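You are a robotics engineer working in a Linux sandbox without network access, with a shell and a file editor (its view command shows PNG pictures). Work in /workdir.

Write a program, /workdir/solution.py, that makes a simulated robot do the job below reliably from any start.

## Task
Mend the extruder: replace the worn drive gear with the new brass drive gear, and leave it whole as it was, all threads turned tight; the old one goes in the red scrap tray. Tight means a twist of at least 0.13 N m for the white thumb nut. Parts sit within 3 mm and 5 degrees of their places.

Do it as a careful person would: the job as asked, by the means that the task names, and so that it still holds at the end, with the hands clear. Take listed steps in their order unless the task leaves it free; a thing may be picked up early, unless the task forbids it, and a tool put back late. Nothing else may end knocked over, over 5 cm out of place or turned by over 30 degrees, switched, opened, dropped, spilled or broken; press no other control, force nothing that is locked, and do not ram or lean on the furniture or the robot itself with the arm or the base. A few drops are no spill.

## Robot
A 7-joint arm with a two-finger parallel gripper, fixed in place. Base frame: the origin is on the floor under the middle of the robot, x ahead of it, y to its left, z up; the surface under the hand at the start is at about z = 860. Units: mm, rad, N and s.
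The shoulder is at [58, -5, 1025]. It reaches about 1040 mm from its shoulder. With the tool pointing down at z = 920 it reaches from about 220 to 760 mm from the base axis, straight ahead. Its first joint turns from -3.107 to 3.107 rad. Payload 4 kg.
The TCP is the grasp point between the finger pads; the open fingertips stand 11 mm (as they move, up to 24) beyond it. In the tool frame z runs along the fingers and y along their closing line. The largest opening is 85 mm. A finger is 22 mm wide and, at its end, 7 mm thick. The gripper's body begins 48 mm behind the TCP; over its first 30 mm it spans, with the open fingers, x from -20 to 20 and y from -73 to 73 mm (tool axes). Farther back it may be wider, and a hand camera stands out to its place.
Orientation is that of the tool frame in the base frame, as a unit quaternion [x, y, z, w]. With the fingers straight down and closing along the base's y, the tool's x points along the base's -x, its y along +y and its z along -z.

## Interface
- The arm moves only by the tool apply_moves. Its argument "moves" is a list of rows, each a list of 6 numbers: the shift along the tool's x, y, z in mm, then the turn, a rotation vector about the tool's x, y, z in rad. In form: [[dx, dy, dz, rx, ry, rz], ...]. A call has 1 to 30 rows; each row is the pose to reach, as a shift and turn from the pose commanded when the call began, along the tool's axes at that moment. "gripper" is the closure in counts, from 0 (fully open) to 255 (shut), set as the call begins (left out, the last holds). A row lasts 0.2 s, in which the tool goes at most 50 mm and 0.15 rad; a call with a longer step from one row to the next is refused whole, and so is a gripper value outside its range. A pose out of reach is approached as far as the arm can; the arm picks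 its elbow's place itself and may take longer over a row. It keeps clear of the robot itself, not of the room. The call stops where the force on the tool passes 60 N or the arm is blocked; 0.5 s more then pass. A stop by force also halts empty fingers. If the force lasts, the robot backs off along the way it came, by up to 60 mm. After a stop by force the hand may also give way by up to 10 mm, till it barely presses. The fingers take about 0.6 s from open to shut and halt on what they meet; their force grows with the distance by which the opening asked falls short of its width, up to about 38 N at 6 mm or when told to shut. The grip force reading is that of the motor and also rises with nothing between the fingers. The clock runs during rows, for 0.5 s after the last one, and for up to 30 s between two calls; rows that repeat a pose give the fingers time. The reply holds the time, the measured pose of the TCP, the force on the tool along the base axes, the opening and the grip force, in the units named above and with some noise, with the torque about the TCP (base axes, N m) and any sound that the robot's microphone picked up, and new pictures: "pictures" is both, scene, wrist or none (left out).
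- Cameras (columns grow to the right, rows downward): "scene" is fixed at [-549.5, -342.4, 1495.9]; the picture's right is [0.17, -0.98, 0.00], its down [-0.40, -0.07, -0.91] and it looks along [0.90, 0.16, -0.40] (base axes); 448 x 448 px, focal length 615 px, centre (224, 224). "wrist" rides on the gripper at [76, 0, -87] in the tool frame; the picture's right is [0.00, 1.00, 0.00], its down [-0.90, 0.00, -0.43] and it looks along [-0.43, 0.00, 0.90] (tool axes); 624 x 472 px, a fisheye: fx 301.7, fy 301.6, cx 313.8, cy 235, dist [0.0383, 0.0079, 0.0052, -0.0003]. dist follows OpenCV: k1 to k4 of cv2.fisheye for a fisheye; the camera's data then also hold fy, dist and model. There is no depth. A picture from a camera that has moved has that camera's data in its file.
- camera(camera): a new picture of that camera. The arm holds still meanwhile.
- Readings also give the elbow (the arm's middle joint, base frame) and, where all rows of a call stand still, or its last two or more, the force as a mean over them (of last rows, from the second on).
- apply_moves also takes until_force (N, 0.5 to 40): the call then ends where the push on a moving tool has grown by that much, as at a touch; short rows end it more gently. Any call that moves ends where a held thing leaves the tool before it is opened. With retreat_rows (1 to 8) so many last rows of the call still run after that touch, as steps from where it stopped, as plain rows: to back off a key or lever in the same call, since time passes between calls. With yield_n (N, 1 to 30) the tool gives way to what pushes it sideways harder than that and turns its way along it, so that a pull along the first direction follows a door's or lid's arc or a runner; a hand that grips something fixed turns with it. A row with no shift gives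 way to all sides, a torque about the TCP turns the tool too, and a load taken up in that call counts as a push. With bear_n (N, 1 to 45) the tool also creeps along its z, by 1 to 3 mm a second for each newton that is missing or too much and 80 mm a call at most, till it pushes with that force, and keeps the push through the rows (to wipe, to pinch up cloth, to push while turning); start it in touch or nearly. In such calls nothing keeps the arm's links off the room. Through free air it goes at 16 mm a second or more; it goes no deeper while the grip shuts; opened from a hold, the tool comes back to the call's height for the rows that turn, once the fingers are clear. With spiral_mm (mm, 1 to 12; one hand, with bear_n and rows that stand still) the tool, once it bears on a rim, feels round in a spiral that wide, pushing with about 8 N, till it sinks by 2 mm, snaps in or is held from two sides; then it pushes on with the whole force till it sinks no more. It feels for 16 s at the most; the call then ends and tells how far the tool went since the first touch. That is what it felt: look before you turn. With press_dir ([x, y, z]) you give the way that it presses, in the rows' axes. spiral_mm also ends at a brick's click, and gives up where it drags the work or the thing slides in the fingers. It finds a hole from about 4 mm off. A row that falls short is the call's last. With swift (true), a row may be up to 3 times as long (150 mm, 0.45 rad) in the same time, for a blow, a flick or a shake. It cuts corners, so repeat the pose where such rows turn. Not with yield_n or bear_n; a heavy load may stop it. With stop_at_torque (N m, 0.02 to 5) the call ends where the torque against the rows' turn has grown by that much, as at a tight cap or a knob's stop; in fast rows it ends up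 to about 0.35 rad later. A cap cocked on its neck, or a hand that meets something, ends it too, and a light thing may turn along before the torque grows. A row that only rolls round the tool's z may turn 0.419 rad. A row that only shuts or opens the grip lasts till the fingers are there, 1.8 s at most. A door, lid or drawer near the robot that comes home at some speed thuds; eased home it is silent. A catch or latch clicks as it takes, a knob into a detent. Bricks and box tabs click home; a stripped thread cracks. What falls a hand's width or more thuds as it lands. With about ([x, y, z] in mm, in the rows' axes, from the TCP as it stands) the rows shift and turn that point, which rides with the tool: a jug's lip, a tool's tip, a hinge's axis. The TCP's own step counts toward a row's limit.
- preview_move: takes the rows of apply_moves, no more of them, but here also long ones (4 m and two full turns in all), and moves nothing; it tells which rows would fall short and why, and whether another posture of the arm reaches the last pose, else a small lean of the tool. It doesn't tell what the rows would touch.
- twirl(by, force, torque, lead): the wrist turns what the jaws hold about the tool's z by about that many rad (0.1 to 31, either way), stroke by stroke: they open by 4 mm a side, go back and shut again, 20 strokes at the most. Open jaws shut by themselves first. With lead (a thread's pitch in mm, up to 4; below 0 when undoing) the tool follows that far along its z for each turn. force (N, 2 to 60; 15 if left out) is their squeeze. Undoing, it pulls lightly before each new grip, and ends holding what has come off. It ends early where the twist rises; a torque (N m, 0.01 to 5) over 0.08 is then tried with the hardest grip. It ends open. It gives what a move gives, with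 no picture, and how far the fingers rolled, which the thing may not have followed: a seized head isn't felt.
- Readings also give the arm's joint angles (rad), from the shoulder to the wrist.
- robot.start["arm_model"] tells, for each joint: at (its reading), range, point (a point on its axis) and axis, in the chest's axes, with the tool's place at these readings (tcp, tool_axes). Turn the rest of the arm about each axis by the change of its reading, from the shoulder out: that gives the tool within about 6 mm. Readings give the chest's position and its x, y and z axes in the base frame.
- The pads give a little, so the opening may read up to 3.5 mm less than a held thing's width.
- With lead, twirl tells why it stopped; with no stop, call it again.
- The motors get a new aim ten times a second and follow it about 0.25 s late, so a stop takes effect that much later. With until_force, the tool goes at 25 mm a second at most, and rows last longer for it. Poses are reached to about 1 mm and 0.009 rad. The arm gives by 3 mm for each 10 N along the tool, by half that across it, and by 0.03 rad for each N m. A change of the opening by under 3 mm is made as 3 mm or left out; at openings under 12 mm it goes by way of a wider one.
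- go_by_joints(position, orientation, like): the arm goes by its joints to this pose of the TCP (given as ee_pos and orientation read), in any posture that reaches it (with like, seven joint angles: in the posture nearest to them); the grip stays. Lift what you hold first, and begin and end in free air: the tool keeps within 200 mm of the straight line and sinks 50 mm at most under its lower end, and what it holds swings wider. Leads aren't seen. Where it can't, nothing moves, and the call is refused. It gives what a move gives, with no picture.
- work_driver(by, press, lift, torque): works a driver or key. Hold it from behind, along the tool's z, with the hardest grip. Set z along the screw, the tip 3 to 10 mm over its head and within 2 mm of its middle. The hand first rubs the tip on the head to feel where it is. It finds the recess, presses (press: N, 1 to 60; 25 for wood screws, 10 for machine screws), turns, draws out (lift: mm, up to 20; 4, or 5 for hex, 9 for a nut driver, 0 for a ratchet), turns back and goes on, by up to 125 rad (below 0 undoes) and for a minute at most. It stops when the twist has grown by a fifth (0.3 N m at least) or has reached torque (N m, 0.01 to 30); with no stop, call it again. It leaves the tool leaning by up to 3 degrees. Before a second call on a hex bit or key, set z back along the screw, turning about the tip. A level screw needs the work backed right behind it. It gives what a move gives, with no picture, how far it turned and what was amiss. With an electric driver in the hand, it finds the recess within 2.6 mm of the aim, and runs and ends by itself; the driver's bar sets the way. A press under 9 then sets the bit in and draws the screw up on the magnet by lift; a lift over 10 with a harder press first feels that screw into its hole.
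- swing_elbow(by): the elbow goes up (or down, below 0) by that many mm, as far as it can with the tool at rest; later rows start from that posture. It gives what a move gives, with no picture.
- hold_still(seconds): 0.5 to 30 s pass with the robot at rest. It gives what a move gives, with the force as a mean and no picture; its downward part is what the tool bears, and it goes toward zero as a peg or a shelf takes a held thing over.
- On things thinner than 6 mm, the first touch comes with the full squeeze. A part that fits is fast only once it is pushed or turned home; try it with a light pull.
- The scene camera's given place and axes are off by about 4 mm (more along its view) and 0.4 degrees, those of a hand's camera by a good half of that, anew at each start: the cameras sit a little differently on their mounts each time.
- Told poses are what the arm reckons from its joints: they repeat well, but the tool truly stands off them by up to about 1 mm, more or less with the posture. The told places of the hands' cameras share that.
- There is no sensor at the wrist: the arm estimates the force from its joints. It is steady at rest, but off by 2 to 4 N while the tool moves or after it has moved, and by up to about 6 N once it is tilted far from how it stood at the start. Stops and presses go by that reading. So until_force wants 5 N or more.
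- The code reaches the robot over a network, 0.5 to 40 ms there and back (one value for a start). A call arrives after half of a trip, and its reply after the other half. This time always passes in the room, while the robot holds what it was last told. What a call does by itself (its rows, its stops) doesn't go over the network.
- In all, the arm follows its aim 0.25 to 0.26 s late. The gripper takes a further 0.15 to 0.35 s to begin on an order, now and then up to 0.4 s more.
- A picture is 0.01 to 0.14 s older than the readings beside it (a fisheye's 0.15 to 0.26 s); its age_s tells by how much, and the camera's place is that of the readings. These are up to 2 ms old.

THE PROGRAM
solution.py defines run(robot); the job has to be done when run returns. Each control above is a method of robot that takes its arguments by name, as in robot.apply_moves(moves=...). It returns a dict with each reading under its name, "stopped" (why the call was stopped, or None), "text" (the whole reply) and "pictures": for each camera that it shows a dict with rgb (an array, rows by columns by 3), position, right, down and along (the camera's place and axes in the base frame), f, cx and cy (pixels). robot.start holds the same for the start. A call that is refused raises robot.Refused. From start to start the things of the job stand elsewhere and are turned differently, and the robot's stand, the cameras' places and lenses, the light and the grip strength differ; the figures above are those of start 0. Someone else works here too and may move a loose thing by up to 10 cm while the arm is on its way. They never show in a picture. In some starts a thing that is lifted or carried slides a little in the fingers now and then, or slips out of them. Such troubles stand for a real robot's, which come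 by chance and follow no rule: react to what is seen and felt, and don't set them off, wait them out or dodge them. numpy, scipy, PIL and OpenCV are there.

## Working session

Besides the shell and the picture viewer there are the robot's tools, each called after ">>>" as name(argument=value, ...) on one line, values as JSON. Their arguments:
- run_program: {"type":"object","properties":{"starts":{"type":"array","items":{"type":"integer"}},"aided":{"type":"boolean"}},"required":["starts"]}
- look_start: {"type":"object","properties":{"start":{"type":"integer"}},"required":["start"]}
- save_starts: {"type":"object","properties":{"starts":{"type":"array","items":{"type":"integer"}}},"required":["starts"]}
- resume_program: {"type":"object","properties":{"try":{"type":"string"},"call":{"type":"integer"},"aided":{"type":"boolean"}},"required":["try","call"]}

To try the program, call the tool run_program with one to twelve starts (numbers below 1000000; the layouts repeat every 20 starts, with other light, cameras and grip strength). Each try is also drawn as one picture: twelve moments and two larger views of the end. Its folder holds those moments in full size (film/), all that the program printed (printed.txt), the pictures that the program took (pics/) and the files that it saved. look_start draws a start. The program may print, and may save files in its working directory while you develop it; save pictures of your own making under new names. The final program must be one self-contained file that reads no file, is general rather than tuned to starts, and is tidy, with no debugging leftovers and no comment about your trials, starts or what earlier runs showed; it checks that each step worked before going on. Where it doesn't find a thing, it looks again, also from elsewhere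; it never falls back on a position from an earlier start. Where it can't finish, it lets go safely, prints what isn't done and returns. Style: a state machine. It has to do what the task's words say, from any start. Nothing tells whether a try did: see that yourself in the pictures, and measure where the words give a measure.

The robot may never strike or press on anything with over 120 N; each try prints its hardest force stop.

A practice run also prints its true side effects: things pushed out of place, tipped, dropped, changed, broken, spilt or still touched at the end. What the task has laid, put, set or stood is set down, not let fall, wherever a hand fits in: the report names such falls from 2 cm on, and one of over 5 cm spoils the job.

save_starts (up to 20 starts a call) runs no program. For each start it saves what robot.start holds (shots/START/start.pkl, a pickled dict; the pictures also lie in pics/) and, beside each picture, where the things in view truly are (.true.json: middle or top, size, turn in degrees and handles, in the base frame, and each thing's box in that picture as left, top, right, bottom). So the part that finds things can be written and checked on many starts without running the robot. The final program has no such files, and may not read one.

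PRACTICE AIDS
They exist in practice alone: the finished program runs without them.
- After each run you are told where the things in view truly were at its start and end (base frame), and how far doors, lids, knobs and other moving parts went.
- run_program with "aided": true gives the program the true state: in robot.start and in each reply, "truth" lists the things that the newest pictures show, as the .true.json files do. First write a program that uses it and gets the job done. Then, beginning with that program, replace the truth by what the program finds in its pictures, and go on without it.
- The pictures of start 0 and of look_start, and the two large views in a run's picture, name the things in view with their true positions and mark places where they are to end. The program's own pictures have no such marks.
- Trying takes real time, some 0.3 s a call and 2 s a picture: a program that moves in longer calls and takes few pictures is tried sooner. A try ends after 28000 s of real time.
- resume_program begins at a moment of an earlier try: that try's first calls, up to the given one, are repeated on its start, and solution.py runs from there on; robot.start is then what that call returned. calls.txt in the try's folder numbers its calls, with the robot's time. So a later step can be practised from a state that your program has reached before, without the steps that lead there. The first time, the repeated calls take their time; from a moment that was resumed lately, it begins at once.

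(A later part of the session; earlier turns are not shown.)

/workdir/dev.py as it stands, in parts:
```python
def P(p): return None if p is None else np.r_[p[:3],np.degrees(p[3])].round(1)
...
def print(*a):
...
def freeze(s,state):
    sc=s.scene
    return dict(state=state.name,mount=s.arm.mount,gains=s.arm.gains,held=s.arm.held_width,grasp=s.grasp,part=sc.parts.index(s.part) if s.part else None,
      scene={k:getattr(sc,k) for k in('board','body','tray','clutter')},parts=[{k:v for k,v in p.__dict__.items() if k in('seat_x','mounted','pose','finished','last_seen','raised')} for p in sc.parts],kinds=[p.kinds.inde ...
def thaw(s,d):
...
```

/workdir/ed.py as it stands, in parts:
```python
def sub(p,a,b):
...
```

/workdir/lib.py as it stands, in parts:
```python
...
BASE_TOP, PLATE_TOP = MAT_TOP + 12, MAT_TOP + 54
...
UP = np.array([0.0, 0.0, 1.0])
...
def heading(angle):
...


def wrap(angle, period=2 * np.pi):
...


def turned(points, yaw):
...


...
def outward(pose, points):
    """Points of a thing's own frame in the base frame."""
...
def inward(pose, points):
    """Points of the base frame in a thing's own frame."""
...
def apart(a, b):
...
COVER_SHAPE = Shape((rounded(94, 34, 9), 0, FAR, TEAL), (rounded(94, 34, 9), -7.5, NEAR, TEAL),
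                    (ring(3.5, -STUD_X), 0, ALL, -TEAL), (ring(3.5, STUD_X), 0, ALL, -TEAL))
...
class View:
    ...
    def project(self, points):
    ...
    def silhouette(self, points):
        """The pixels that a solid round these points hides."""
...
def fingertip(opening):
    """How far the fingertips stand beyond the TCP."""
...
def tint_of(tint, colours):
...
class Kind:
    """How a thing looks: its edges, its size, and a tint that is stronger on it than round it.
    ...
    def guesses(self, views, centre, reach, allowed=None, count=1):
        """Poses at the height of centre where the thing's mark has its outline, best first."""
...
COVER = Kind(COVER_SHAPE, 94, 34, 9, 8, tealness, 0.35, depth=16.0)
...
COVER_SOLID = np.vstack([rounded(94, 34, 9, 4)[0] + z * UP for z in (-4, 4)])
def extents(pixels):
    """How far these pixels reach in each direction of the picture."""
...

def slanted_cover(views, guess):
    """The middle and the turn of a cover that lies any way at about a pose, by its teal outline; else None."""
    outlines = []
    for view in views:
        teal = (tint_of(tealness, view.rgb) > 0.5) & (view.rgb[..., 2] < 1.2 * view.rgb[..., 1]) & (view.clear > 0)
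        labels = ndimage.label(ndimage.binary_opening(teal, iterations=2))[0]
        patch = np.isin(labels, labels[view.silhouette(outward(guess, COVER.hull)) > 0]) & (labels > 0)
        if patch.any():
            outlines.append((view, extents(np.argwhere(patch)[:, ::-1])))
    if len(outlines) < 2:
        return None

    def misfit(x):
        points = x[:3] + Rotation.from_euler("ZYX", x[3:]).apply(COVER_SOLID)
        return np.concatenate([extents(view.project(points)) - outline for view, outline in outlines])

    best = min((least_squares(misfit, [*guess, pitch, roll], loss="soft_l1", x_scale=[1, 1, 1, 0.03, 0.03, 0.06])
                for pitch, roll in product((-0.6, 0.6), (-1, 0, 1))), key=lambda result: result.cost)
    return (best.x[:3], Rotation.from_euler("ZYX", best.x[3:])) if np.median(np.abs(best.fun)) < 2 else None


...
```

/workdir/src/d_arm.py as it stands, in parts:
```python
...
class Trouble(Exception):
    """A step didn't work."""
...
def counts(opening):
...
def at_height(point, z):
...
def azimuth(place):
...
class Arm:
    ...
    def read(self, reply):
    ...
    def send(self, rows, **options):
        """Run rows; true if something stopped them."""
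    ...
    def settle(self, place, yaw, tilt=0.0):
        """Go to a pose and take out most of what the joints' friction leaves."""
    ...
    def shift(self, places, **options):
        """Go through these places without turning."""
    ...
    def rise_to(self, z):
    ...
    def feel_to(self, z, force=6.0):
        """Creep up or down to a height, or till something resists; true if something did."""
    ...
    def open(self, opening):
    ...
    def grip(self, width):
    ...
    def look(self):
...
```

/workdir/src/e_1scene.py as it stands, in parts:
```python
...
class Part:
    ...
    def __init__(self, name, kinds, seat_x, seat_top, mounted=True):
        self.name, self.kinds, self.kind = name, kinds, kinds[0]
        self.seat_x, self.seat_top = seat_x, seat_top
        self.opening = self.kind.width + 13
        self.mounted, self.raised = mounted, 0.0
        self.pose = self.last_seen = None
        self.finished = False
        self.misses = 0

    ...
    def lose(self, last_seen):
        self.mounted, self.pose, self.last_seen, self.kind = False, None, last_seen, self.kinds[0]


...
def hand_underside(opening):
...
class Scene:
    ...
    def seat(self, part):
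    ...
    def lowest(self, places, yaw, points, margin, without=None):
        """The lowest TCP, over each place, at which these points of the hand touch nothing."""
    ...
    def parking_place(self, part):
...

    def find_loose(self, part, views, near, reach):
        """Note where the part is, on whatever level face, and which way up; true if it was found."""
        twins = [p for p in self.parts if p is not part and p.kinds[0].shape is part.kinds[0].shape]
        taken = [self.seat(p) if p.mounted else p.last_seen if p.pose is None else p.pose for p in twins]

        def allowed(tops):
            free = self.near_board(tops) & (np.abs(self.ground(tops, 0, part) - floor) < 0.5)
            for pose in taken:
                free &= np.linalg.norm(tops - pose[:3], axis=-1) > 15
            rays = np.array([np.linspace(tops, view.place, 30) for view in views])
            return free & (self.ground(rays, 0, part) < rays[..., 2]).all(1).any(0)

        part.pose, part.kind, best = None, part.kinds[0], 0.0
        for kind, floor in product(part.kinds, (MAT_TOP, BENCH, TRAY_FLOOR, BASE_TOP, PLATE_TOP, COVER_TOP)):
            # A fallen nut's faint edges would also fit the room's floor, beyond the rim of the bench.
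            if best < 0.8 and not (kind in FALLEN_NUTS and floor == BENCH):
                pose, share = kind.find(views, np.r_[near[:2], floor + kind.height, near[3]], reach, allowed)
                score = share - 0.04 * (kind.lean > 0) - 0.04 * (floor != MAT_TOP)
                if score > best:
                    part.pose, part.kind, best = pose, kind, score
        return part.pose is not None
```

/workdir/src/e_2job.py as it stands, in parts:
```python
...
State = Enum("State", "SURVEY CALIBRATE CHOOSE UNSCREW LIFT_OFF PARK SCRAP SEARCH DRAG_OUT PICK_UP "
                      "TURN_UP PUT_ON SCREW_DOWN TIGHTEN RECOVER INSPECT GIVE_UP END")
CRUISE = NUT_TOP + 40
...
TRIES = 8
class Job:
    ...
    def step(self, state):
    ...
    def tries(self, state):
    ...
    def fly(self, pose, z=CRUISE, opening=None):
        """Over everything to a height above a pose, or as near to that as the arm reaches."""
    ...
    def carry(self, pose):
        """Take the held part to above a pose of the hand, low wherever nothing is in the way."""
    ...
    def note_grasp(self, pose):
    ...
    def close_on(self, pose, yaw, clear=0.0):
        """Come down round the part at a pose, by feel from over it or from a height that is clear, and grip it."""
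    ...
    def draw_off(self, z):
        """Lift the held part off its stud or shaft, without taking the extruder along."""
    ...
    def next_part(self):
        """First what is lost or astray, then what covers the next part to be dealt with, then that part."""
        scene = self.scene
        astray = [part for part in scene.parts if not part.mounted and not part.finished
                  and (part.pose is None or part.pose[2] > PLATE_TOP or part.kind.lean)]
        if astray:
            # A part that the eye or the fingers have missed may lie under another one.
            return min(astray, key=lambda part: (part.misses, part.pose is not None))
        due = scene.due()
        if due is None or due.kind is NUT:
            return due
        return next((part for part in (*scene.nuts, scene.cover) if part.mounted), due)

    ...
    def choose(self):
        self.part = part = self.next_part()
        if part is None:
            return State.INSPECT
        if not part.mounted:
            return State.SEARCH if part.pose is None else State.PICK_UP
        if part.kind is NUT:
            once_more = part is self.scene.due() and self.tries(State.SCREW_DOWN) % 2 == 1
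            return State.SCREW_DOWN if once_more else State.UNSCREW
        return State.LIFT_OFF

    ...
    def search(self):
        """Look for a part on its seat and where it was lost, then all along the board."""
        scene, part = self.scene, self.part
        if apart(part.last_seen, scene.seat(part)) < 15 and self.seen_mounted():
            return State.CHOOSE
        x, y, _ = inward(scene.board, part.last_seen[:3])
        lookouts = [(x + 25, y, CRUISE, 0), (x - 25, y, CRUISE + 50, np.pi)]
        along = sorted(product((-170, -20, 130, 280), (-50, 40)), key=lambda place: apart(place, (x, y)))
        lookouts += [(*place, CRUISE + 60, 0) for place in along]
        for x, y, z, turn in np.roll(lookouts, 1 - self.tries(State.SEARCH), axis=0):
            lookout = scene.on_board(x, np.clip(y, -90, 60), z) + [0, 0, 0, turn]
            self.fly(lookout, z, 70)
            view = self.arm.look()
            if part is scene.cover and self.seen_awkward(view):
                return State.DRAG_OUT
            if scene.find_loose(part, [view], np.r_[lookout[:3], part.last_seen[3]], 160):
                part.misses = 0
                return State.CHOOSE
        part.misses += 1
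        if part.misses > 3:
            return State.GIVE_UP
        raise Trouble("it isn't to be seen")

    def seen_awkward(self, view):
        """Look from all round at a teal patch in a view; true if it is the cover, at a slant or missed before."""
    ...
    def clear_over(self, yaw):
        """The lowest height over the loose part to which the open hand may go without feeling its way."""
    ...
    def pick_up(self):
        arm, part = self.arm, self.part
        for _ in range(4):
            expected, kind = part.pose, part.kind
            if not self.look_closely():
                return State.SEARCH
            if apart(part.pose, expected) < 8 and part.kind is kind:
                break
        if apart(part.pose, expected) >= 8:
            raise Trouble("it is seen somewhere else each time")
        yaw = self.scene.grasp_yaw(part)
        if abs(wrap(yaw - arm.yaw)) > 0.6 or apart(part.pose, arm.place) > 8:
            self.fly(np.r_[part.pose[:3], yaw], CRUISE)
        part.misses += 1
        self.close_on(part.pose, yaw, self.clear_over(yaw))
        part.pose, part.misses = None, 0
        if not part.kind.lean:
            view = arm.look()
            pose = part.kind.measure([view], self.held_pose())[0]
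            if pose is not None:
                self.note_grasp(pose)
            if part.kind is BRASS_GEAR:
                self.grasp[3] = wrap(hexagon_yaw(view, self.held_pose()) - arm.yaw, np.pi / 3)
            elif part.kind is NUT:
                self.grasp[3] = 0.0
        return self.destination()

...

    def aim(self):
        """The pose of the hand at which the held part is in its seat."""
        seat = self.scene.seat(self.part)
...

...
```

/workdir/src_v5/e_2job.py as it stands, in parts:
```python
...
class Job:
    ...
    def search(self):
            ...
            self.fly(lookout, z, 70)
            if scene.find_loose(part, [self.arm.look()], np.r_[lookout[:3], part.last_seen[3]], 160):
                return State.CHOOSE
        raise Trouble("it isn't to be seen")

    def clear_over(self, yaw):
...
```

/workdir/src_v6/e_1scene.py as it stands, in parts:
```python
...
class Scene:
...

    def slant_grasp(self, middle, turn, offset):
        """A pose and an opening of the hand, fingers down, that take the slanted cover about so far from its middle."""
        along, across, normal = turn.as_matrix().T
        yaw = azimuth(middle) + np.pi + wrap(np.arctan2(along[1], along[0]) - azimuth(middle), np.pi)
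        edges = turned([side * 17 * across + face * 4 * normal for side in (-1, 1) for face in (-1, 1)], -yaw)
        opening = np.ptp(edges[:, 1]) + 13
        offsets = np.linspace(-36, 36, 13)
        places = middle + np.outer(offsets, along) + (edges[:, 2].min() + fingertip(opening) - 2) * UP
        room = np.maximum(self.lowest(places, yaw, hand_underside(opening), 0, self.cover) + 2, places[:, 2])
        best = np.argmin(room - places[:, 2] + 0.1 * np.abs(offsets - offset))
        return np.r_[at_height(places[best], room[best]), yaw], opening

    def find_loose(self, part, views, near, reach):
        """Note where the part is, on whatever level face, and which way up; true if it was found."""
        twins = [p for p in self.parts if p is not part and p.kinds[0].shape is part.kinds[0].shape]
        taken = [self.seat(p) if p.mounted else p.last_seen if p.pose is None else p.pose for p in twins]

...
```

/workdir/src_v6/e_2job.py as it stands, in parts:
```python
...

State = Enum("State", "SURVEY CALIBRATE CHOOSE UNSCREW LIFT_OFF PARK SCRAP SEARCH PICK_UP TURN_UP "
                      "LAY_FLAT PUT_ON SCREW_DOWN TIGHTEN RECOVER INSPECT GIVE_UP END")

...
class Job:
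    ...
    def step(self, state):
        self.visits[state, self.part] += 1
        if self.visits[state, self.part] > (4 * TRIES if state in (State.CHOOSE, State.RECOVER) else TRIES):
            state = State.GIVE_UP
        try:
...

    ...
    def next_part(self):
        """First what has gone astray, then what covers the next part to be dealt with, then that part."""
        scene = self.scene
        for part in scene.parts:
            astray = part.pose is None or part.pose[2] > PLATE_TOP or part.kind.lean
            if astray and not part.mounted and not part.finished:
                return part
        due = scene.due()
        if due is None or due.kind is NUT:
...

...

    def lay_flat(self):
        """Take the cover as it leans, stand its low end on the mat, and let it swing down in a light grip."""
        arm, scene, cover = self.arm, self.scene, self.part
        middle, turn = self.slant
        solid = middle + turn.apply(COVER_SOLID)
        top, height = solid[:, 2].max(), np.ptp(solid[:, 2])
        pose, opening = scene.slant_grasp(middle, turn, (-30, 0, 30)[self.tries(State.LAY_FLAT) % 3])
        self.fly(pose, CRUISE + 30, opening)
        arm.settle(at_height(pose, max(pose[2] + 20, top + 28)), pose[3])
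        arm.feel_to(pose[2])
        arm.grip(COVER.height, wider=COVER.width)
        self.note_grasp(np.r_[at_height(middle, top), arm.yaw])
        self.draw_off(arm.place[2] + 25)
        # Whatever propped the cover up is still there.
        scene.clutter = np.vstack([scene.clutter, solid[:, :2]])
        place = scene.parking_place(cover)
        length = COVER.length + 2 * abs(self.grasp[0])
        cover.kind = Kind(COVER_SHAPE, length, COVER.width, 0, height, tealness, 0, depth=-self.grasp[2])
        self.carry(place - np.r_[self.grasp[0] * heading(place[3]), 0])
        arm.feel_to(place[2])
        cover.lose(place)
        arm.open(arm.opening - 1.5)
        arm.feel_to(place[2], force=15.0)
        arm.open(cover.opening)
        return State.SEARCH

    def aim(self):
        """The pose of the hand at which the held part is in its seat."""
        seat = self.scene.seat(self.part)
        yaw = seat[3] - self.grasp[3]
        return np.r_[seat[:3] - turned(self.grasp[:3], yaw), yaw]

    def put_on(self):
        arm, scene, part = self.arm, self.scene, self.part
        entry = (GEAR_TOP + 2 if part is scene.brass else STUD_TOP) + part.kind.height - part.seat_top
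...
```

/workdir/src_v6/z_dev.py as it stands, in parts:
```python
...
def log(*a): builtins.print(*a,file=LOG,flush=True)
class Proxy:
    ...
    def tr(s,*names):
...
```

View /workdir/v/a.png

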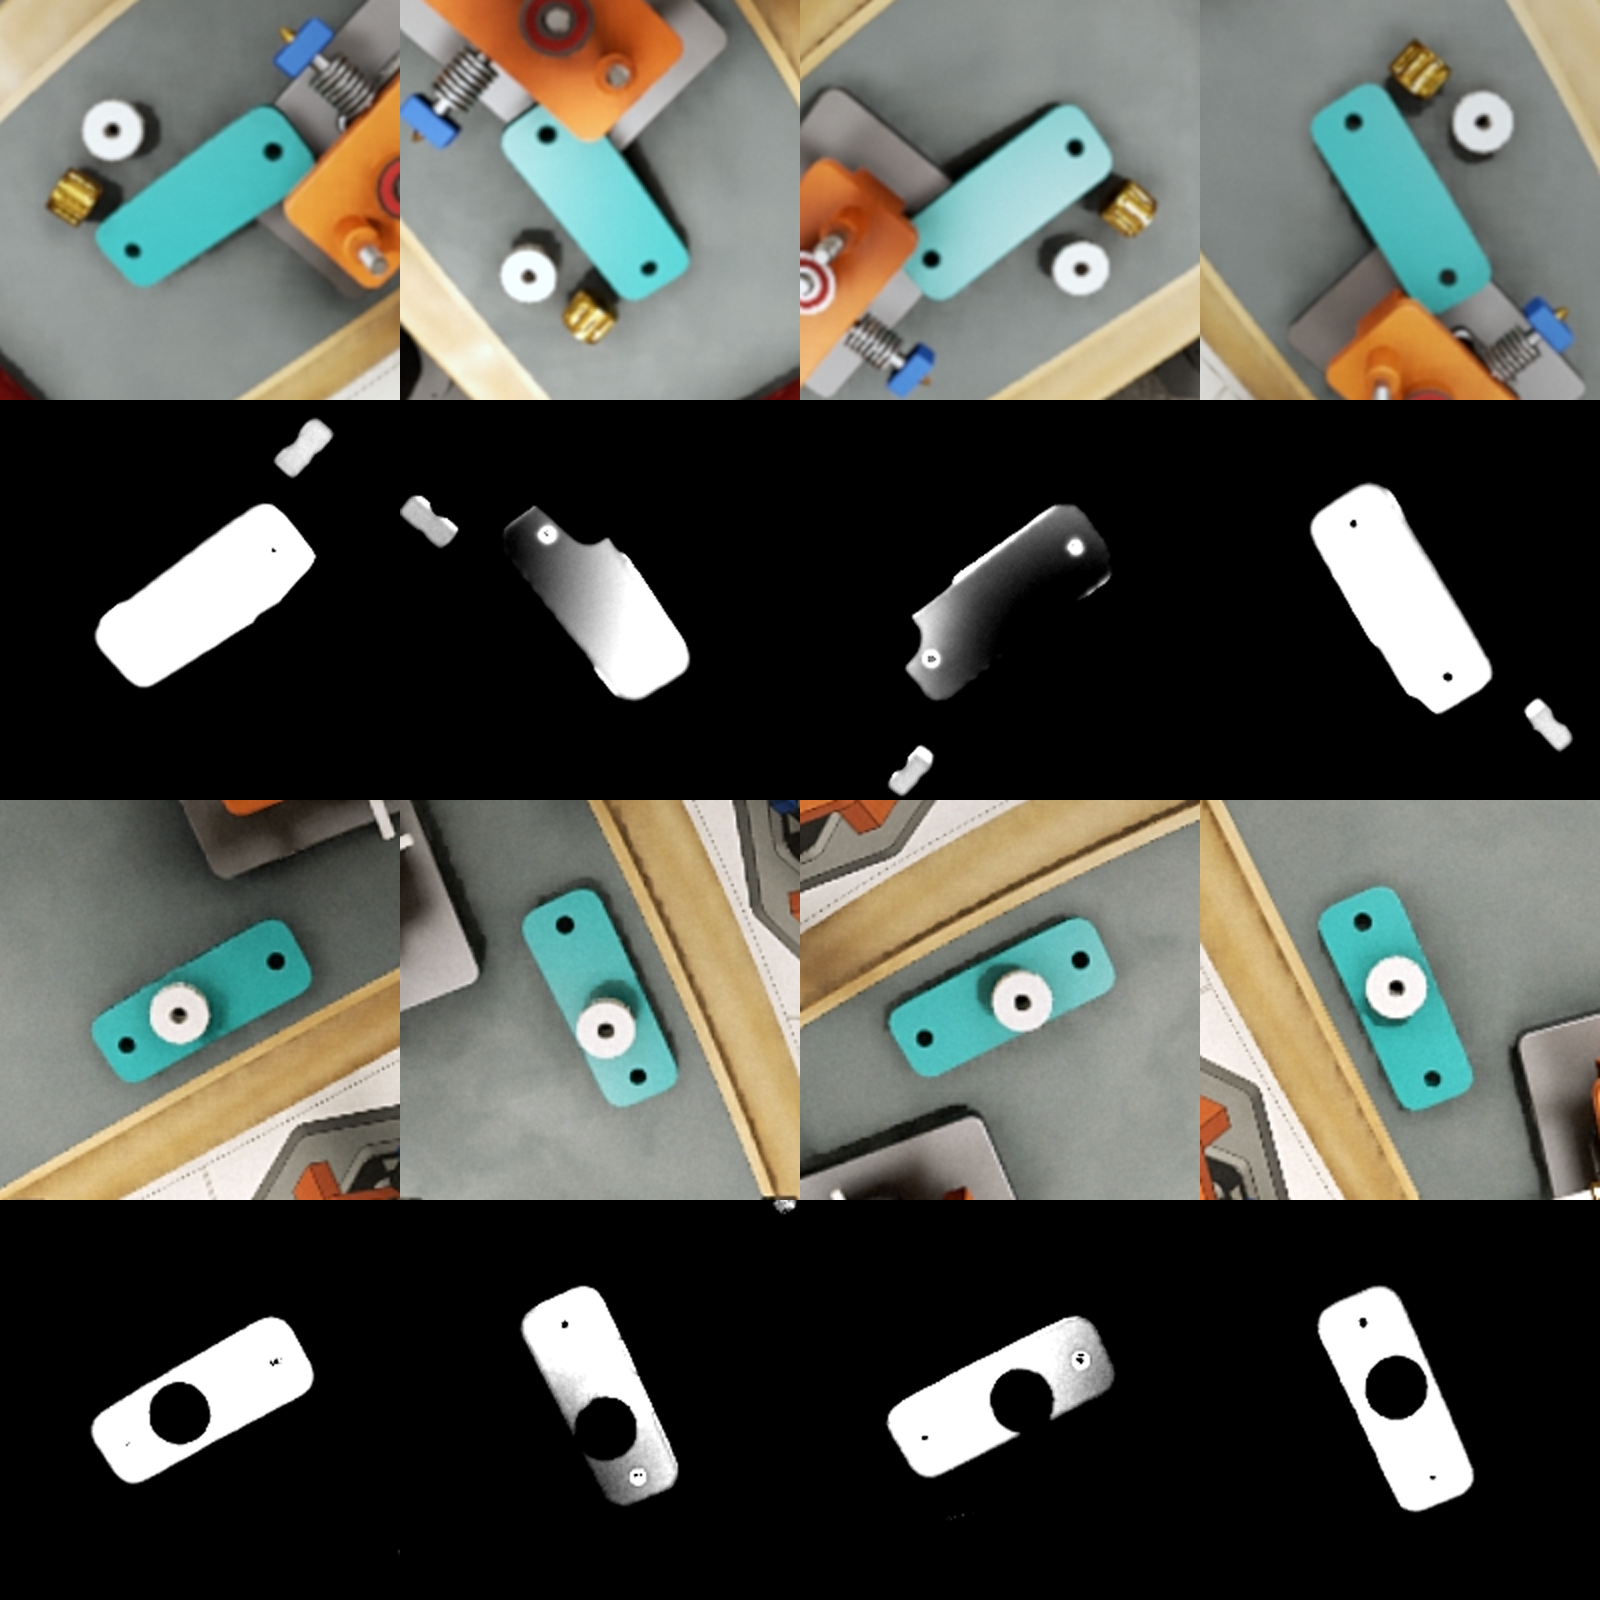

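```bash
cd /workdir; cp src_v5/e_1scene.py src_v5/e_2job.py src/; cp src_v6/d_arm.py src/; python3 - <<'EOF'
from ed import *
s=open(C).read(); i=s.index('def slanted_cover'); open(C,'w').write(s[:i]+'''def slanted_cover(views, guess):
    """The middle and the turn of a cover that lies any way at about a pose, by its teal outline; else None."""
    outlines = []
    for view in views:
        teal = (tint_of(tealness, view.rgb) > 0.25) & (view.rgb[..., 2] < 1.2 * view.rgb[..., 1]) & (view.clear > 0)
        labels = ndimage.label(ndimage.binary_opening(teal, iterations=2))[0]
        patch = np.isin(labels, labels[view.silhouette(outward(guess, COVER.hull)) > 0]) & (labels > 0)
        if patch.any():
            outlines.append((view, extents(np.argwhere(patch)[:, ::-1])))
    if len(outlines) < 2:
        return None

    def misfit(x):
        points, blur = x[:3] + Rotation.from_euler("ZYX", x[3:6]).apply(COVER_SOLID), x[6]
        return np.concatenate([extents(view.project(points)) + blur - seen for view, seen in outlines] + [[blur]])

    best = min((least_squares(misfit, [*guess, pitch, roll, 0], loss="cauchy", x_scale=[1, 1, 1, 0.03, 0.03, 0.06, 1])
                for pitch, roll in product((-0.6, 0, 0.6), (-1, 0, 1))), key=lambda result: result.cost)
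    return (best.x[:3], Rotation.from_euler("ZYX", best.x[3:6])) if np.median(np.abs(best.fun)) < 2 else None
''')
sub(S,'''        self.pose = self.last_seen = None
        self.finished = False
''','''        self.pose = self.last_seen = self.slant = None
        self.finished = self.hemmed_in = False
        self.misses = 0
''')
sub(S,'''        self.mounted, self.pose, self.last_seen, self.kind = False, None, last_seen, self.kinds[0]
''','''        self.mounted, self.last_seen, self.kind = False, last_seen, self.kinds[0]
        self.pose = self.slant = None
''')
sub(S,'''    def find_loose(self''','''    def slant_grasp(self, middle, turn, offset):
        """How to take the slanted cover with the fingers down, about so far from its middle if there is room.

        Gives the hand's pose, its opening, and the height from which it has to feel its way down.
        """
        along = turn.apply([1, 0, 0])
        yaw = azimuth(middle) + np.pi + wrap(np.arctan2(along[1], along[0]) - azimuth(middle), np.pi)
        edges = turned(turn.apply(list(product([0], (-17, 17), (-4, 4)))), -yaw)
        opening = np.ptp(edges[:, 1]) + 11
        offsets = np.linspace(-42, 42, 15)
        places = middle + np.outer(offsets, along) + (edges[:, 2].min() + fingertip(opening) - 2) * UP
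        room = np.maximum(self.lowest(places, yaw, hand_underside(opening), 0, self.cover), places[:, 2])
        best = np.argmin(room - places[:, 2] + 0.15 * np.abs(offsets - offset))
        return np.r_[at_height(places[best], max(places[best, 2], room[best] - 45)), yaw], opening, room[best] + 20

    def find_loose(self''')
sub(J,'''SEARCH PICK_UP TURN_UP "
                      "PUT_ON''','''SEARCH PICK_UP TURN_UP "
                      "LAY_FLAT PUT_ON''')
sub(J,'''        if self.visits[state, self.part] > (4 * TRIES if state in (State.CHOOSE, State.RECOVER) else TRIES):
''','''        if self.tries(state) > (4 * TRIES if state in (State.CHOOSE, State.SEARCH, State.RECOVER) else TRIES):
''')
sub(J,'''        """First what has gone astray, then what covers the next part to be dealt with, then that part."""
        scene = self.scene
        for part in scene.parts:
            astray = part.pose is None or part.pose[2] > PLATE_TOP or part.kind.lean
            if astray and not part.mounted and not part.finished:
                return part
''','''        """First what is lost or astray, then what covers the next part to be dealt with, then that part."""
        scene = self.scene
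        astray = [part for part in scene.parts if not part.mounted and not part.finished
                  and (part.pose is None or part.pose[2] > PLATE_TOP or part.kind.lean or part.slant)]
        if astray:
            # What a search has missed may lie under another part, so it comes last.
            return min(astray, key=lambda part: (part.misses, part.pose is not None, part is not scene.cover))
''')
sub(J,'''        if not part.mounted:
            return State.SEARCH if part.pose is None else State.PICK_UP
''','''        if part.misses > 3:
            return State.GIVE_UP
        if not part.mounted:
            return State.SEARCH if part.pose is None else State.LAY_FLAT if part.slant else State.PICK_UP
''')
sub(J,'''            if scene.find_loose(part, [self.arm.look()], np.r_[lookout[:3], part.last_seen[3]], 160):
                return State.CHOOSE
        raise Trouble("it isn't to be seen")
''','''            view, near = self.arm.look(), np.r_[lookout[:3], part.last_seen[3]]
            if (part is scene.cover and self.seen_awkward(view)) or scene.find_loose(part, [view], near, 160):
                part.misses = 0
                return State.CHOOSE
        part.misses += 1
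        raise Trouble("it isn't to be seen")

    def seen_awkward(self, view):
        """Look from all round at a teal patch in a view; true if it is the cover, at a slant or hemmed in."""
        cover = self.part
        for guess in COVER.guesses([view], at_height(view.tcp, PLATE_TOP - 20), 160, self.scene.near_board):
            views = []
            for yaw in azimuth(guess) + np.pi + np.array([2.3, 0.8, -0.8, -2.3]):
                self.fly(np.r_[guess[:3] + 20 * heading(yaw), yaw], CRUISE + 30)
                views.append(self.arm.look())
            slant = slanted_cover(views, guess)
            if slant:
                middle, turn = slant
                half_height = turn.apply(COVER_SOLID)[:, 2].max()
                if half_height > 8.5 or cover.hemmed_in:
                    cover.pose, cover.slant = np.r_[middle + half_height * UP, turn.as_euler("ZYX")[0]], slant
        return cover.slant is not None
''')
sub(J,'''        self.close_on(part.pose, yaw, self.clear_over(yaw))
        part.pose = None
''','''        part.hemmed_in = True
        self.close_on(part.pose, yaw, self.clear_over(yaw))
        part.pose, part.hemmed_in = None, False
''')
sub(J,'''    def aim(self):''','''    def lay_flat(self):
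        """Take the cover as it lies, stand its low end on free mat, and let it swing down in a light grip."""
        arm, scene, cover = self.arm, self.scene, self.part
        middle, turn = cover.slant
        solid = middle + turn.apply(COVER_SOLID)
        pose, opening, clear = scene.slant_grasp(middle, turn, (-40, 0, 40)[self.tries(State.LAY_FLAT) % 3])
        self.fly(pose, CRUISE + 30, opening)
        arm.settle(at_height(pose, max(clear, cover.pose[2] + 28)), pose[3])
        if arm.feel_to(pose[2]):
            arm.rise_to(arm.place[2] + 2)
        arm.grip(COVER.height, wider=COVER.width)
        self.note_grasp(cover.pose)
        cover.lose(cover.pose)
        free = arm.place[2] + 55
        if arm.feel_to(free, force=8.0):
            # Its end is caught under the extruder, and comes out lengthwise.
            away = -np.sign(inward(arm.pose, scene.body[:3])[0]) * heading(arm.yaw)
            arm.shift(arm.place - 6 * UP + np.outer(np.arange(0, 36, 2), away), until_force=8.0)
            self.draw_off(free)
        # Whatever propped the cover up is still there.
        scene.clutter = np.vstack([scene.clutter, solid[:, :2]])
        place = scene.parking_place(cover)
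        length, height = COVER.length + 2 * abs(self.grasp[0]), np.ptp(solid[:, 2])
        cover.kind = Kind(COVER_SHAPE, length, COVER.width, 0, height, tealness, 0, depth=-self.grasp[2])
        self.carry(place - np.r_[self.grasp[0] * heading(place[3]), 0])
        arm.feel_to(place[2])
        cover.lose(place)
        cover.hemmed_in = False
        arm.open(arm.opening - 2.5)
        arm.feel_to(place[2], force=15.0)
        arm.open(cover.opening)
        return State.SEARCH

    def aim(self):''')
EOF
sed -i "s/'last_seen','raised')/'last_seen','raised','slant','misses','hemmed_in')/" dev.py
cat > p15.py <<'EOF'

_sc=slanted_cover
def slanted_cover(views,guess):
    r=_sc(views,guess)
    log('   SLANT',P(guess),'->',None if r is None else (r[0],np.degrees(r[1].as_euler('ZYX'))))
    PROXY[0].tr('cover')
    return r
PROXY=[None]
class Inject(DevJob):
    left=6
    rng=None
    def choose(s):
        n=super().choose()
        if s.rng is not None and s.part is s.scene.worn:
            s.part=s.scene.cover; return State.LIFT_OFF if s.part.mounted else State.PICK_UP
        return n
    def destination(s):
        d=super().destination(); arm,part,sc=s.arm,s.part,s.scene
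        if part is sc.cover:
            if s.rng is None: s.rng=np.random.default_rng(int(sc.body[0]*100)); s.clutter0=sc.clutter.copy()
            else: log('RECOVERED')
            if not s.left or s.robot.n>LAST: return State.END
            s.left-=1; s.visits.clear(); sc.clutter=s.clutter0.copy()
            park=sc.parking_place(part); seat=sc.seat(part)
            k=s.rng.uniform(0,100)/apart(park,seat); park[3]=seat[3]+wrap(park[3]-seat[3])
            pose=seat+min(k,1)*(park-seat)+np.r_[s.rng.normal(0,3,2),0,s.rng.normal(0,.05)]
            s.carry(pose)
            log('INJECT',inward(sc.body,arm.place),np.degrees(wrap(arm.yaw-sc.body[3])))
            arm.send([np.zeros(6)],gripper=counts(part.kind.width+6)); arm.send([np.zeros(6)],gripper=255)
            log('NOT DROPPED')
        return d
LAST,CUT=290,380
CASES=None
def run(robot):
    r=Proxy(robot); PROXY[0]=r; j=Inject(r); r.mount=lambda:j.arm.mount; r.gains=lambda:j.arm.gains
    state=State.SURVEY
    if CASES:
        state=thaw(j,pickle.loads(CASES)); j.rng=np.random.default_rng(1); j.clutter0=j.scene.clutter.copy(); log('INJECT')
    while state is not State.END:
        if r.n>CUT or j.scene.cover.misses or j.visits[State.LAY_FLAT,j.scene.cover]>3: log('CUT'); return
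        state=j.step(state)
EOF
python3 -c "
print('CASES=%r\nLAST,CUT=0,70'%open('runs/031_start10/state_101.pkl','rb').read())" > p16.py
./mk.sh "dev.py p15.py p16.py"
```

```text
(no output)
```

>>> resume_program(try="runs/031_start10", call=101, aided=true)

```text
start 10: the program ran to its end; ended at 663 s after 67 calls; force stops 0; side effects: ext cover on the floor; picture: runs/033_start10/film.png
truly, at the start (base frame, mm): extruder body middle [375.0, -219.0, 914.0], turned -125.0 degrees; brass drive gear middle [242.0, -302.0, 877.0], turned -135.0 degrees; idler bearing middle [374.0, -233.0, 931.0], turned -125.0 degrees; extruder cover middle [382.0, -223.0, 945.0], turned -125.0 degrees; white thumb nut middle [402.0, -194.0, 955.0], turned -125.0 degrees; white thumb nut middle [361.0, -253.0, 955.0], turned -125.0 degrees; worn drive gear middle [387.0, -215.0, 931.0], turned -125.0 degrees; red scrap tray top [192.0, -393.0, 873.0], turned -135.0 degrees; scrap tray middle [192.0, -393.0, 881.0], turned -135.0 degrees; extruder kit board middle [345.0, -242.0, 868.0], turned -135.0 degrees; amplifier board middle [347.0, -544.0, 865.0], turned -135.0 degrees; relay board middle [287.0, -604.0, 865.0], turned -135.0 degrees; terminal block middle [212.0, -658.0, 867.0], turned 25.0 degrees; extruder leaflet middle [514.0, -372.0, 980.0], turned -135.0 degrees
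truly, at the end (base frame, mm): extruder body middle [376.0, -219.0, 914.0], turned -126.0 degrees; brass drive gear middle [242.0, -301.0, 877.0], turned -135.0 degrees; idler bearing middle [375.0, -233.0, 931.0], turned -126.0 degrees; white thumb nut middle [425.0, -147.0, 875.0], turned -136.0 degrees; white thumb nut middle [472.0, -186.0, 875.0], turned -152.0 degrees; worn drive gear middle [388.0, -215.0, 931.0], turned -126.0 degrees; red scrap tray top [192.0, -393.0, 873.0], turned -135.0 degrees; extruder kit board middle [345.0, -242.0, 868.0], turned -135.0 degrees; scrap tray middle [192.0, -393.0, 881.0], turned -135.0 degrees; extruder leaflet middle [514.0, -372.0, 980.0], turned -135.0 degrees; amplifier board middle [347.0, -544.0, 865.0], turned -135.0 degrees; potentiometer middle [647.0, 11.0, 873.0], turned -11.0 degrees
truly, parts that move: motor test stand flywheel turns from 0 (shut) to 360 (open) degrees: -0 at the start, -0 to -0 on the way, -0 at the end; cell tester test button slides from 0 (shut) to 2 (open) mm: -0 at the start, -0 to -0 on the way, -0 at the end
LAY_FLAT, cover: the fingers didn't close on it
SEARCH, cover: it isn't to be seen
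```

```bash
cd /workdir && ls && md5sum solution.py && cat mk.sh && wc -l src/* src_v5/* && tail -n 60 runs/033_start10/log.txt
```

```text
an.py
base.py
c1.pkl
c1f.pkl
dbg.py
dev.py
e1.py
e10.py
e11.py
e12.py
e13.py
e2.py
e3.py
e4.py
e5.py
e6.py
e7.py
e8.py
e9.py
ed.py
ev.sh
lib.py
lint.py
mk.sh
mkres.py
p1.py
p10.py
p11.py
p12.py
p13.py
p14.py
p15.py
p16.py
p2.py
p3.py
p4.py
p5.py
p6.py
p7.py
p8.py
p9.py
pics
runs
shots
show.py
sm.py
solution.py
src
src_v1
src_v2
src_v3
src_v4
src_v5
src_v6
start0
t1.py
t10.py
t11.py
t12.py
t13.py
t14.py
t15.py
t16.py
t17.py
t18.py
t19.py
t2.py
t20.py
t21.py
t22.py
t23.py
t24.py
t25.py
t26.py
t27.py
t28.py
t29.py
t3.py
t30.py
t31.py
t32.py
t33.py
t34.py
t35.py
t36.pkl
t36.py
t37.py
t38.pkl
t38.py
t39.py
t4.py
t40.py
t41.py
t42.pkl
t42.py
t43.py
t44.py
t45.py
t46.py
t5.py
t6.py
t7.py
t8.py
t9.py
tl.py
truth.py
v
vis.py
3d28a8133e7a3a20d300fad0eacd940b  solution.py
#!/bin/bash
# usage: mk.sh probe.py
cd /workdir
cat src/a_head.py src/b_vision.py $(ls src/c_*.py 2>/dev/null) src/d_arm.py $(ls src/e_*.py 2>/dev/null) > lib.py
if [ -n "$1" ]; then cat lib.py src/z_dev.py $1 > solution.py; else cp lib.py solution.py; fi
python3 -c "import ast;ast.parse(open('solution.py').read())"
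    27 src/a_head.py
   332 src/b_vision.py
   181 src/c_find.py
   162 src/d_arm.py
   222 src/e_1scene.py
   597 src/e_2job.py
    34 src/z_dev.py
    27 src_v5/a_head.py
   332 src_v5/b_vision.py
   153 src_v5/c_find.py
   162 src_v5/d_arm.py
   205 src_v5/e_1scene.py
   541 src_v5/e_2job.py
    34 src_v5/z_dev.py
  3009 total
STATE CHOOSE first thumb nut t 560.6 call 21 grasp [  0.1   0.  -16.   -0.3] pose [ 424.6 -146.7  882.  -180. ] body [ 381.5 -223.2  923.   234.2]
STATE SEARCH second thumb nut t 560.6 call 21 grasp [  0.1   0.  -16.   -0.3] pose None body [ 381.5 -223.2  923.   234.2]
#22 mv {gripper:45,n:2,end:[5.85,61.37,-0.54,-0.0,0.01,-0.0]} | t 563.0 p [454.7, -204.3, 1001.9] ypr [-135.3    0.    -0.1] F [-0.6, -0.6, 1.3] Tz 0.15 w 70.8 0.0 q37 -0.545 1.054 
#23 hold  | t 564.0 p [454.3, -204.0, 1001.6] ypr [-135.4    0.1    0. ] F [-0.07, -0.64, 1.65] Tz 0.14 w 70.8 0.1 q37 -0.545 1.052 
#24 picture
   bfit measure lean0 [ 470.7 -187.5  882.     0. ] -> [ 471.8 -186.5  882.     0. ] 0.86
STATE CHOOSE second thumb nut t 564.0 call 24 grasp [  0.1   0.  -16.   -0.3] pose [ 471.8 -186.5  882.  -180. ] body [ 381.5 -223.2  923.   234.2]
STATE SEARCH brass gear t 564.0 call 24 grasp [  0.1   0.  -16.   -0.3] pose None body [ 381.5 -223.2  923.   234.2]
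#25 mv {gripper:45,n:8,end:[-245.14,-79.77,-0.91,0.0,-0.0,-0.0]} | t 567.7 p [223.9, -319.7, 1001.7] ypr [-135.4    0.2    0.1] F [0.8, 0.7, 0.5] Tz 0.13 w 70.8 0.1 q37 -0.438 1.782 
#26 hold  | t 568.7 p [224.4, -319.7, 1001.6] ypr [-135.4    0.1    0. ] F [0.8, 0.73, 0.49] Tz 0.15 w 70.8 0.0 q37 -0.438 1.778 
#27 picture
   bfit measure lean0 [ 240.2 -302.7  885.     0. ] -> [ 241.5 -301.5  885.     0. ] 1.0
STATE CHOOSE brass gear t 568.7 call 27 grasp [  0.1   0.  -16.   -0.3] pose [ 241.5 -301.5  885.   180. ] body [ 381.5 -223.2  923.   234.2]
STATE LAY_FLAT cover t 568.7 call 27 grasp [  0.1   0.  -16.   -0.3] pose [ 280.5 -164.5  885.8   72.7] body [ 381.5 -223.2  923.   234.2]
#28 mv {gripper:119,n:21,end:[169.9,-82.47,-30.15,-0.0,-0.0,2.65]} | t 574.9 p [286.4, -141.2, 1031.9] ypr [73.  -0.1 -0.1] F [1.8, -0.2, 2.1] Tz 0.02 w 45.6 0.0 q37 -0.471 -1.246 
#29 mv {n:4,end:[0.39,-1.11,118.1,-0.0,0.0,0.01]} | t 576.2 p [287.3, -141.6, 913.4] ypr [72.5  0.1  0.2] F [0.7, 0.4, 3.8] Tz 0.27 w 45.6 0.1 q37 -0.614 -1.456 
#30 mv {until_force:6.0,n:21,end:[-0.08,-0.15,36.73,0.0,0.0,0.0]} | t 580.1 p [288.1, -142.4, 890.3] ypr [72.5  0.2 -0.3] F [0.9, 0.8, 2.6] Tz 0.06 w 45.6 0.0 q37 -0.586 -1.515 stopped in row 17: the force on the tool changed by as much as was asked; the commanded pose now lies on the row's line, as far along as the tool got
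#31 mv {until_force:6.0,n:8,end:[-0.05,0.07,13.63,0.0,0.0,0.0]} | t 581.3 p [288.4, -142.4, 890.3] ypr [72.5  0.3 -0.5] F [-0.7, 1.4, 2.5] Tz 0.09 w 45.6 0.0 q37 -0.585 -1.515 stopped in row 3: the force on the tool changed by as much as was asked; the commanded pose now lies on the row's line, as far along as the tool got
#32 mv {n:1,end:[0.01,-0.02,-2.0,0.0,0.0,0.0]} | t 582.0 p [287.2, -142.6, 891.7] ypr [72.5  0.4 -0.3] F [1.5, 2.3, 0.5] Tz 0.04 w 45.6 0.1 q37 -0.585 -1.508 
#33 mv {gripper:255,n:1,end:[0.0,0.0,0.0,0.0,0.0,0.0]} | t 583.5 p [287.5, -141.9, 894.3] ypr [72.5 -0.  -0.2] F [0.83, 3.57, 4.82] Tz 0.02 w 0.0 22.3 q37 -0.588 -1.496 
PRINT LAY_FLAT, cover: the fingers didn't close on it
STATE RECOVER cover t 583.5 call 33 grasp [  0.1   0.  -16.   -0.3] pose [ 280.5 -164.5  885.8   72.7] body [ 381.5 -223.2  923.   234.2]
#34 mv {gripper:114,n:1,end:[0.0,0.0,0.0,0.0,0.0,0.0]} | t 585.3 p [287.6, -141.9, 894.6] ypr [72.5  0.  -0.3] F [1.31, 0.79, 0.72] Tz 0.08 w 46.8 0.0 q37 -0.588 -1.494 heard: thud
#35 mv {n:5,end:[0.08,-0.47,-107.4,0.0,0.0,0.0]} | t 586.8 p [287.9, -142.3, 999.4] ypr [72.4  0.1 -0.3] F [-0.8, -1.1, 1.5] Tz 0.11 w 46.8 0.1 q37 -0.557 -1.283 
#36 mv {n:1,end:[0.0,0.0,0.0,-0.01,-0.0,0.0]} | t 587.6 p [288.2, -142.1, 999.4] ypr [72.5  0.2  0.3] F [0.4, -0.7, 0.6] Tz 0.08 w 46.8 0.0 q37 -0.562 -1.297 
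STATE CHOOSE cover t 587.6 call 36 grasp [  0.1   0.  -16.   -0.3] pose None body [ 381.5 -223.2  923.   234.2]
STATE SEARCH cover t 587.6 call 36 grasp [  0.1   0.  -16.   -0.3] pose None body [ 381.5 -223.2  923.   234.2]
#37 mv {n:1,end:[0.01,0.01,-2.6,0.0,0.0,0.0]} | t 588.3 p [287.9, -142.0, 1001.9] ypr [72.5  0.2  0.3] F [1.2, -0.5, 0.8] Tz -0.01 w 46.8 0.1 q37 -0.56 -1.293 
#38 mv {gripper:45,n:4,end:[6.56,-20.19,-50.18,0.0,-0.0,0.49]} | t 589.7 p [305.4, -155.3, 1052.2] ypr [44.8 -0.6  0.1] F [-1.0, 0.3, 2.0] Tz 0.14 w 69.9 0.1 q37 -0.541 -1.759 
#39 hold  | t 590.7 p [305.4, -155.3, 1051.8] ypr [45.  -0.5  0. ] F [-0.5, 0.18, 2.53] Tz 0.12 w 69.9 0.1 q37 -0.541 -1.758 
#40 picture
#41 mv {gripper:45,n:25,end:[13.64,-39.19,-10.35,-0.01,0.0,-3.13]} | t 600.7 p [323.6, -192.1, 1062.3] ypr [-135.7   -0.4    0.1] F [-0.8, -0.2, 3.1] Tz 0.13 w 69.9 0.0 q37 -0.642 1.342 
#42 hold  | t 601.8 p [323.8, -192.1, 1062.4] ypr [-135.8   -0.4    0.1] F [-1.5, -0.19, 2.7] Tz 0.11 w 69.9 0.0 q37 -0.642 1.34 
#43 picture
#44 mv {gripper:45,n:3,end:[-0.05,90.18,0.53,0.0,0.01,-0.01]} | t 607.1 p [387.5, -257.2, 1061.4] ypr [-135.4   -0.1   -0.3] F [0.7, 0.1, 0.5] Tz 0.07 w 69.9 0.0 q37 -0.665 1.248 
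#45 hold  | t 608.1 p [387.2, -256.8, 1061.8] ypr [-135.3   -0.1   -0.1] F [-0.12, -0.12, 0.88] Tz 0.07 w 69.9 0.0 q37 -0.665 1.248 
#46 picture
#47 mv {gripper:45,n:6,end:[-150.31,-90.56,0.2,-0.0,0.0,0.0]} | t 613.8 p [215.3, -298.3, 1061.6] ypr [-135.2    0.3    0.1] F [0.0, -0.7, 1.6] Tz -0.05 w 69.9 0.0 q37 -0.515 1.826 
#48 hold  | t 614.9 p [216.1, -298.3, 1061.4] ypr [-135.2    0.3   -0. ] F [0.18, -0.2, 1.44] Tz -0.03 w 69.9 0.1 q37 -0.517 1.819 
#49 picture
#50 mv {gripper:45,n:9,end:[300.55,1.06,0.74,-0.0,-0.0,0.0]} | t 621.5 p [431.0, -87.7, 1061.6] ypr [-135.3   -0.1   -0. ] F [-0.4, -0.4, 2.6] Tz 0.04 w 69.9 0.0 q37 -0.846 0.796 
#51 hold  | t 622.5 p [430.7, -87.9, 1061.8] ypr [-135.3    0.     0. ] F [-0.39, -0.41, 2.54] Tz 0.06 w 69.9 0.0 q37 -0.848 0.799 
#52 picture
#53 mv {gripper:45,n:9,end:[-300.07,88.99,-0.2,0.0,0.0,0.0]} | t 629.5 p [278.7, -361.8, 1062.0] ypr [-135.4    0.1   -0.1] F [0.2, 1.0, 1.7] Tz 0.1 w 69.9 0.0 q37 -0.688 1.597 
#54 hold  | t 630.5 p [279.0, -361.4, 1062.3] ypr [-135.3    0.     0. ] F [0.22, 1.22, 1.79] Tz 0.1 w 69.9 0.1 q37 -0.688 1.595 
#55 picture
#56 mv {gripper:45,n:9,end:[300.09,1.41,0.3,0.0,0.0,0.0]} | t 636.9 p [494.9, -151.8, 1061.1] ypr [-135.4   -0.2   -0.1] F [0.3, 0.3, 2.4] Tz 0.09 w 69.9 0.0 q37 -0.744 0.85 
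#57 hold  | t 638.0 p [494.4, -152.1, 1061.5] ypr [-135.3    0.     0. ] F [0.95, 0.26, 1.58] Tz 0.07 w 69.9 0.1 q37 -0.745 0.853 
#58 picture
#59 mv {gripper:45,n:14,end:[-450.15,-91.6,-0.5,0.0,0.0,0.0]} | t 645.7 p [109.3, -401.8, 1063.1] ypr [-135.3    0.     0. ] F [1.3, 0.3, 1.9] Tz 0.22 w 69.9 0.0 q37 -0.546 2.084 
#60 hold  | t 646.7 p [109.2, -401.8, 1063.1] ypr [-135.3    0.     0. ] F [1.28, 0.3, 1.91] Tz 0.21 w 69.9 0.0 q37 -0.546 2.084 
#61 picture
#62 mv {gripper:45,n:3,end:[-0.75,91.6,1.1,0.0,0.0,0.0]} | t 653.0 p [172.2, -468.2, 1061.5] ypr [-135.8   -0.1    0.1] F [1.3, 2.7, 2.4] Tz 0.12 w 69.9 0.0 q37 -0.525 1.92 
#63 hold  | t 654.0 p [172.2, -468.2, 1061.1] ypr [-135.8   -0.1    0.1] F [1.17, 2.75, 2.05] Tz 0.11 w 69.9 0.1 q37 -0.525 1.92 
#64 picture
#65 mv {gripper:45,n:9,end:[264.59,-131.88,58.27,0.0,0.0,-0.01]} | t 661.5 p [269.8, -189.7, 1002.8] ypr [-135.3   -0.    -0.3] F [0.0, 0.7, 2.2] Tz 0.15 w 69.9 0.0 q37 -0.675 1.51 
#66 hold  | t 662.5 p [269.8, -189.6, 1002.7] ypr [-135.3   -0.    -0.3] F [0.12, 0.58, 2.15] Tz 0.16 w 69.9 0.0 q37 -0.675 1.51 
#67 picture
PRINT SEARCH, cover: it isn't to be seen
CUT
```

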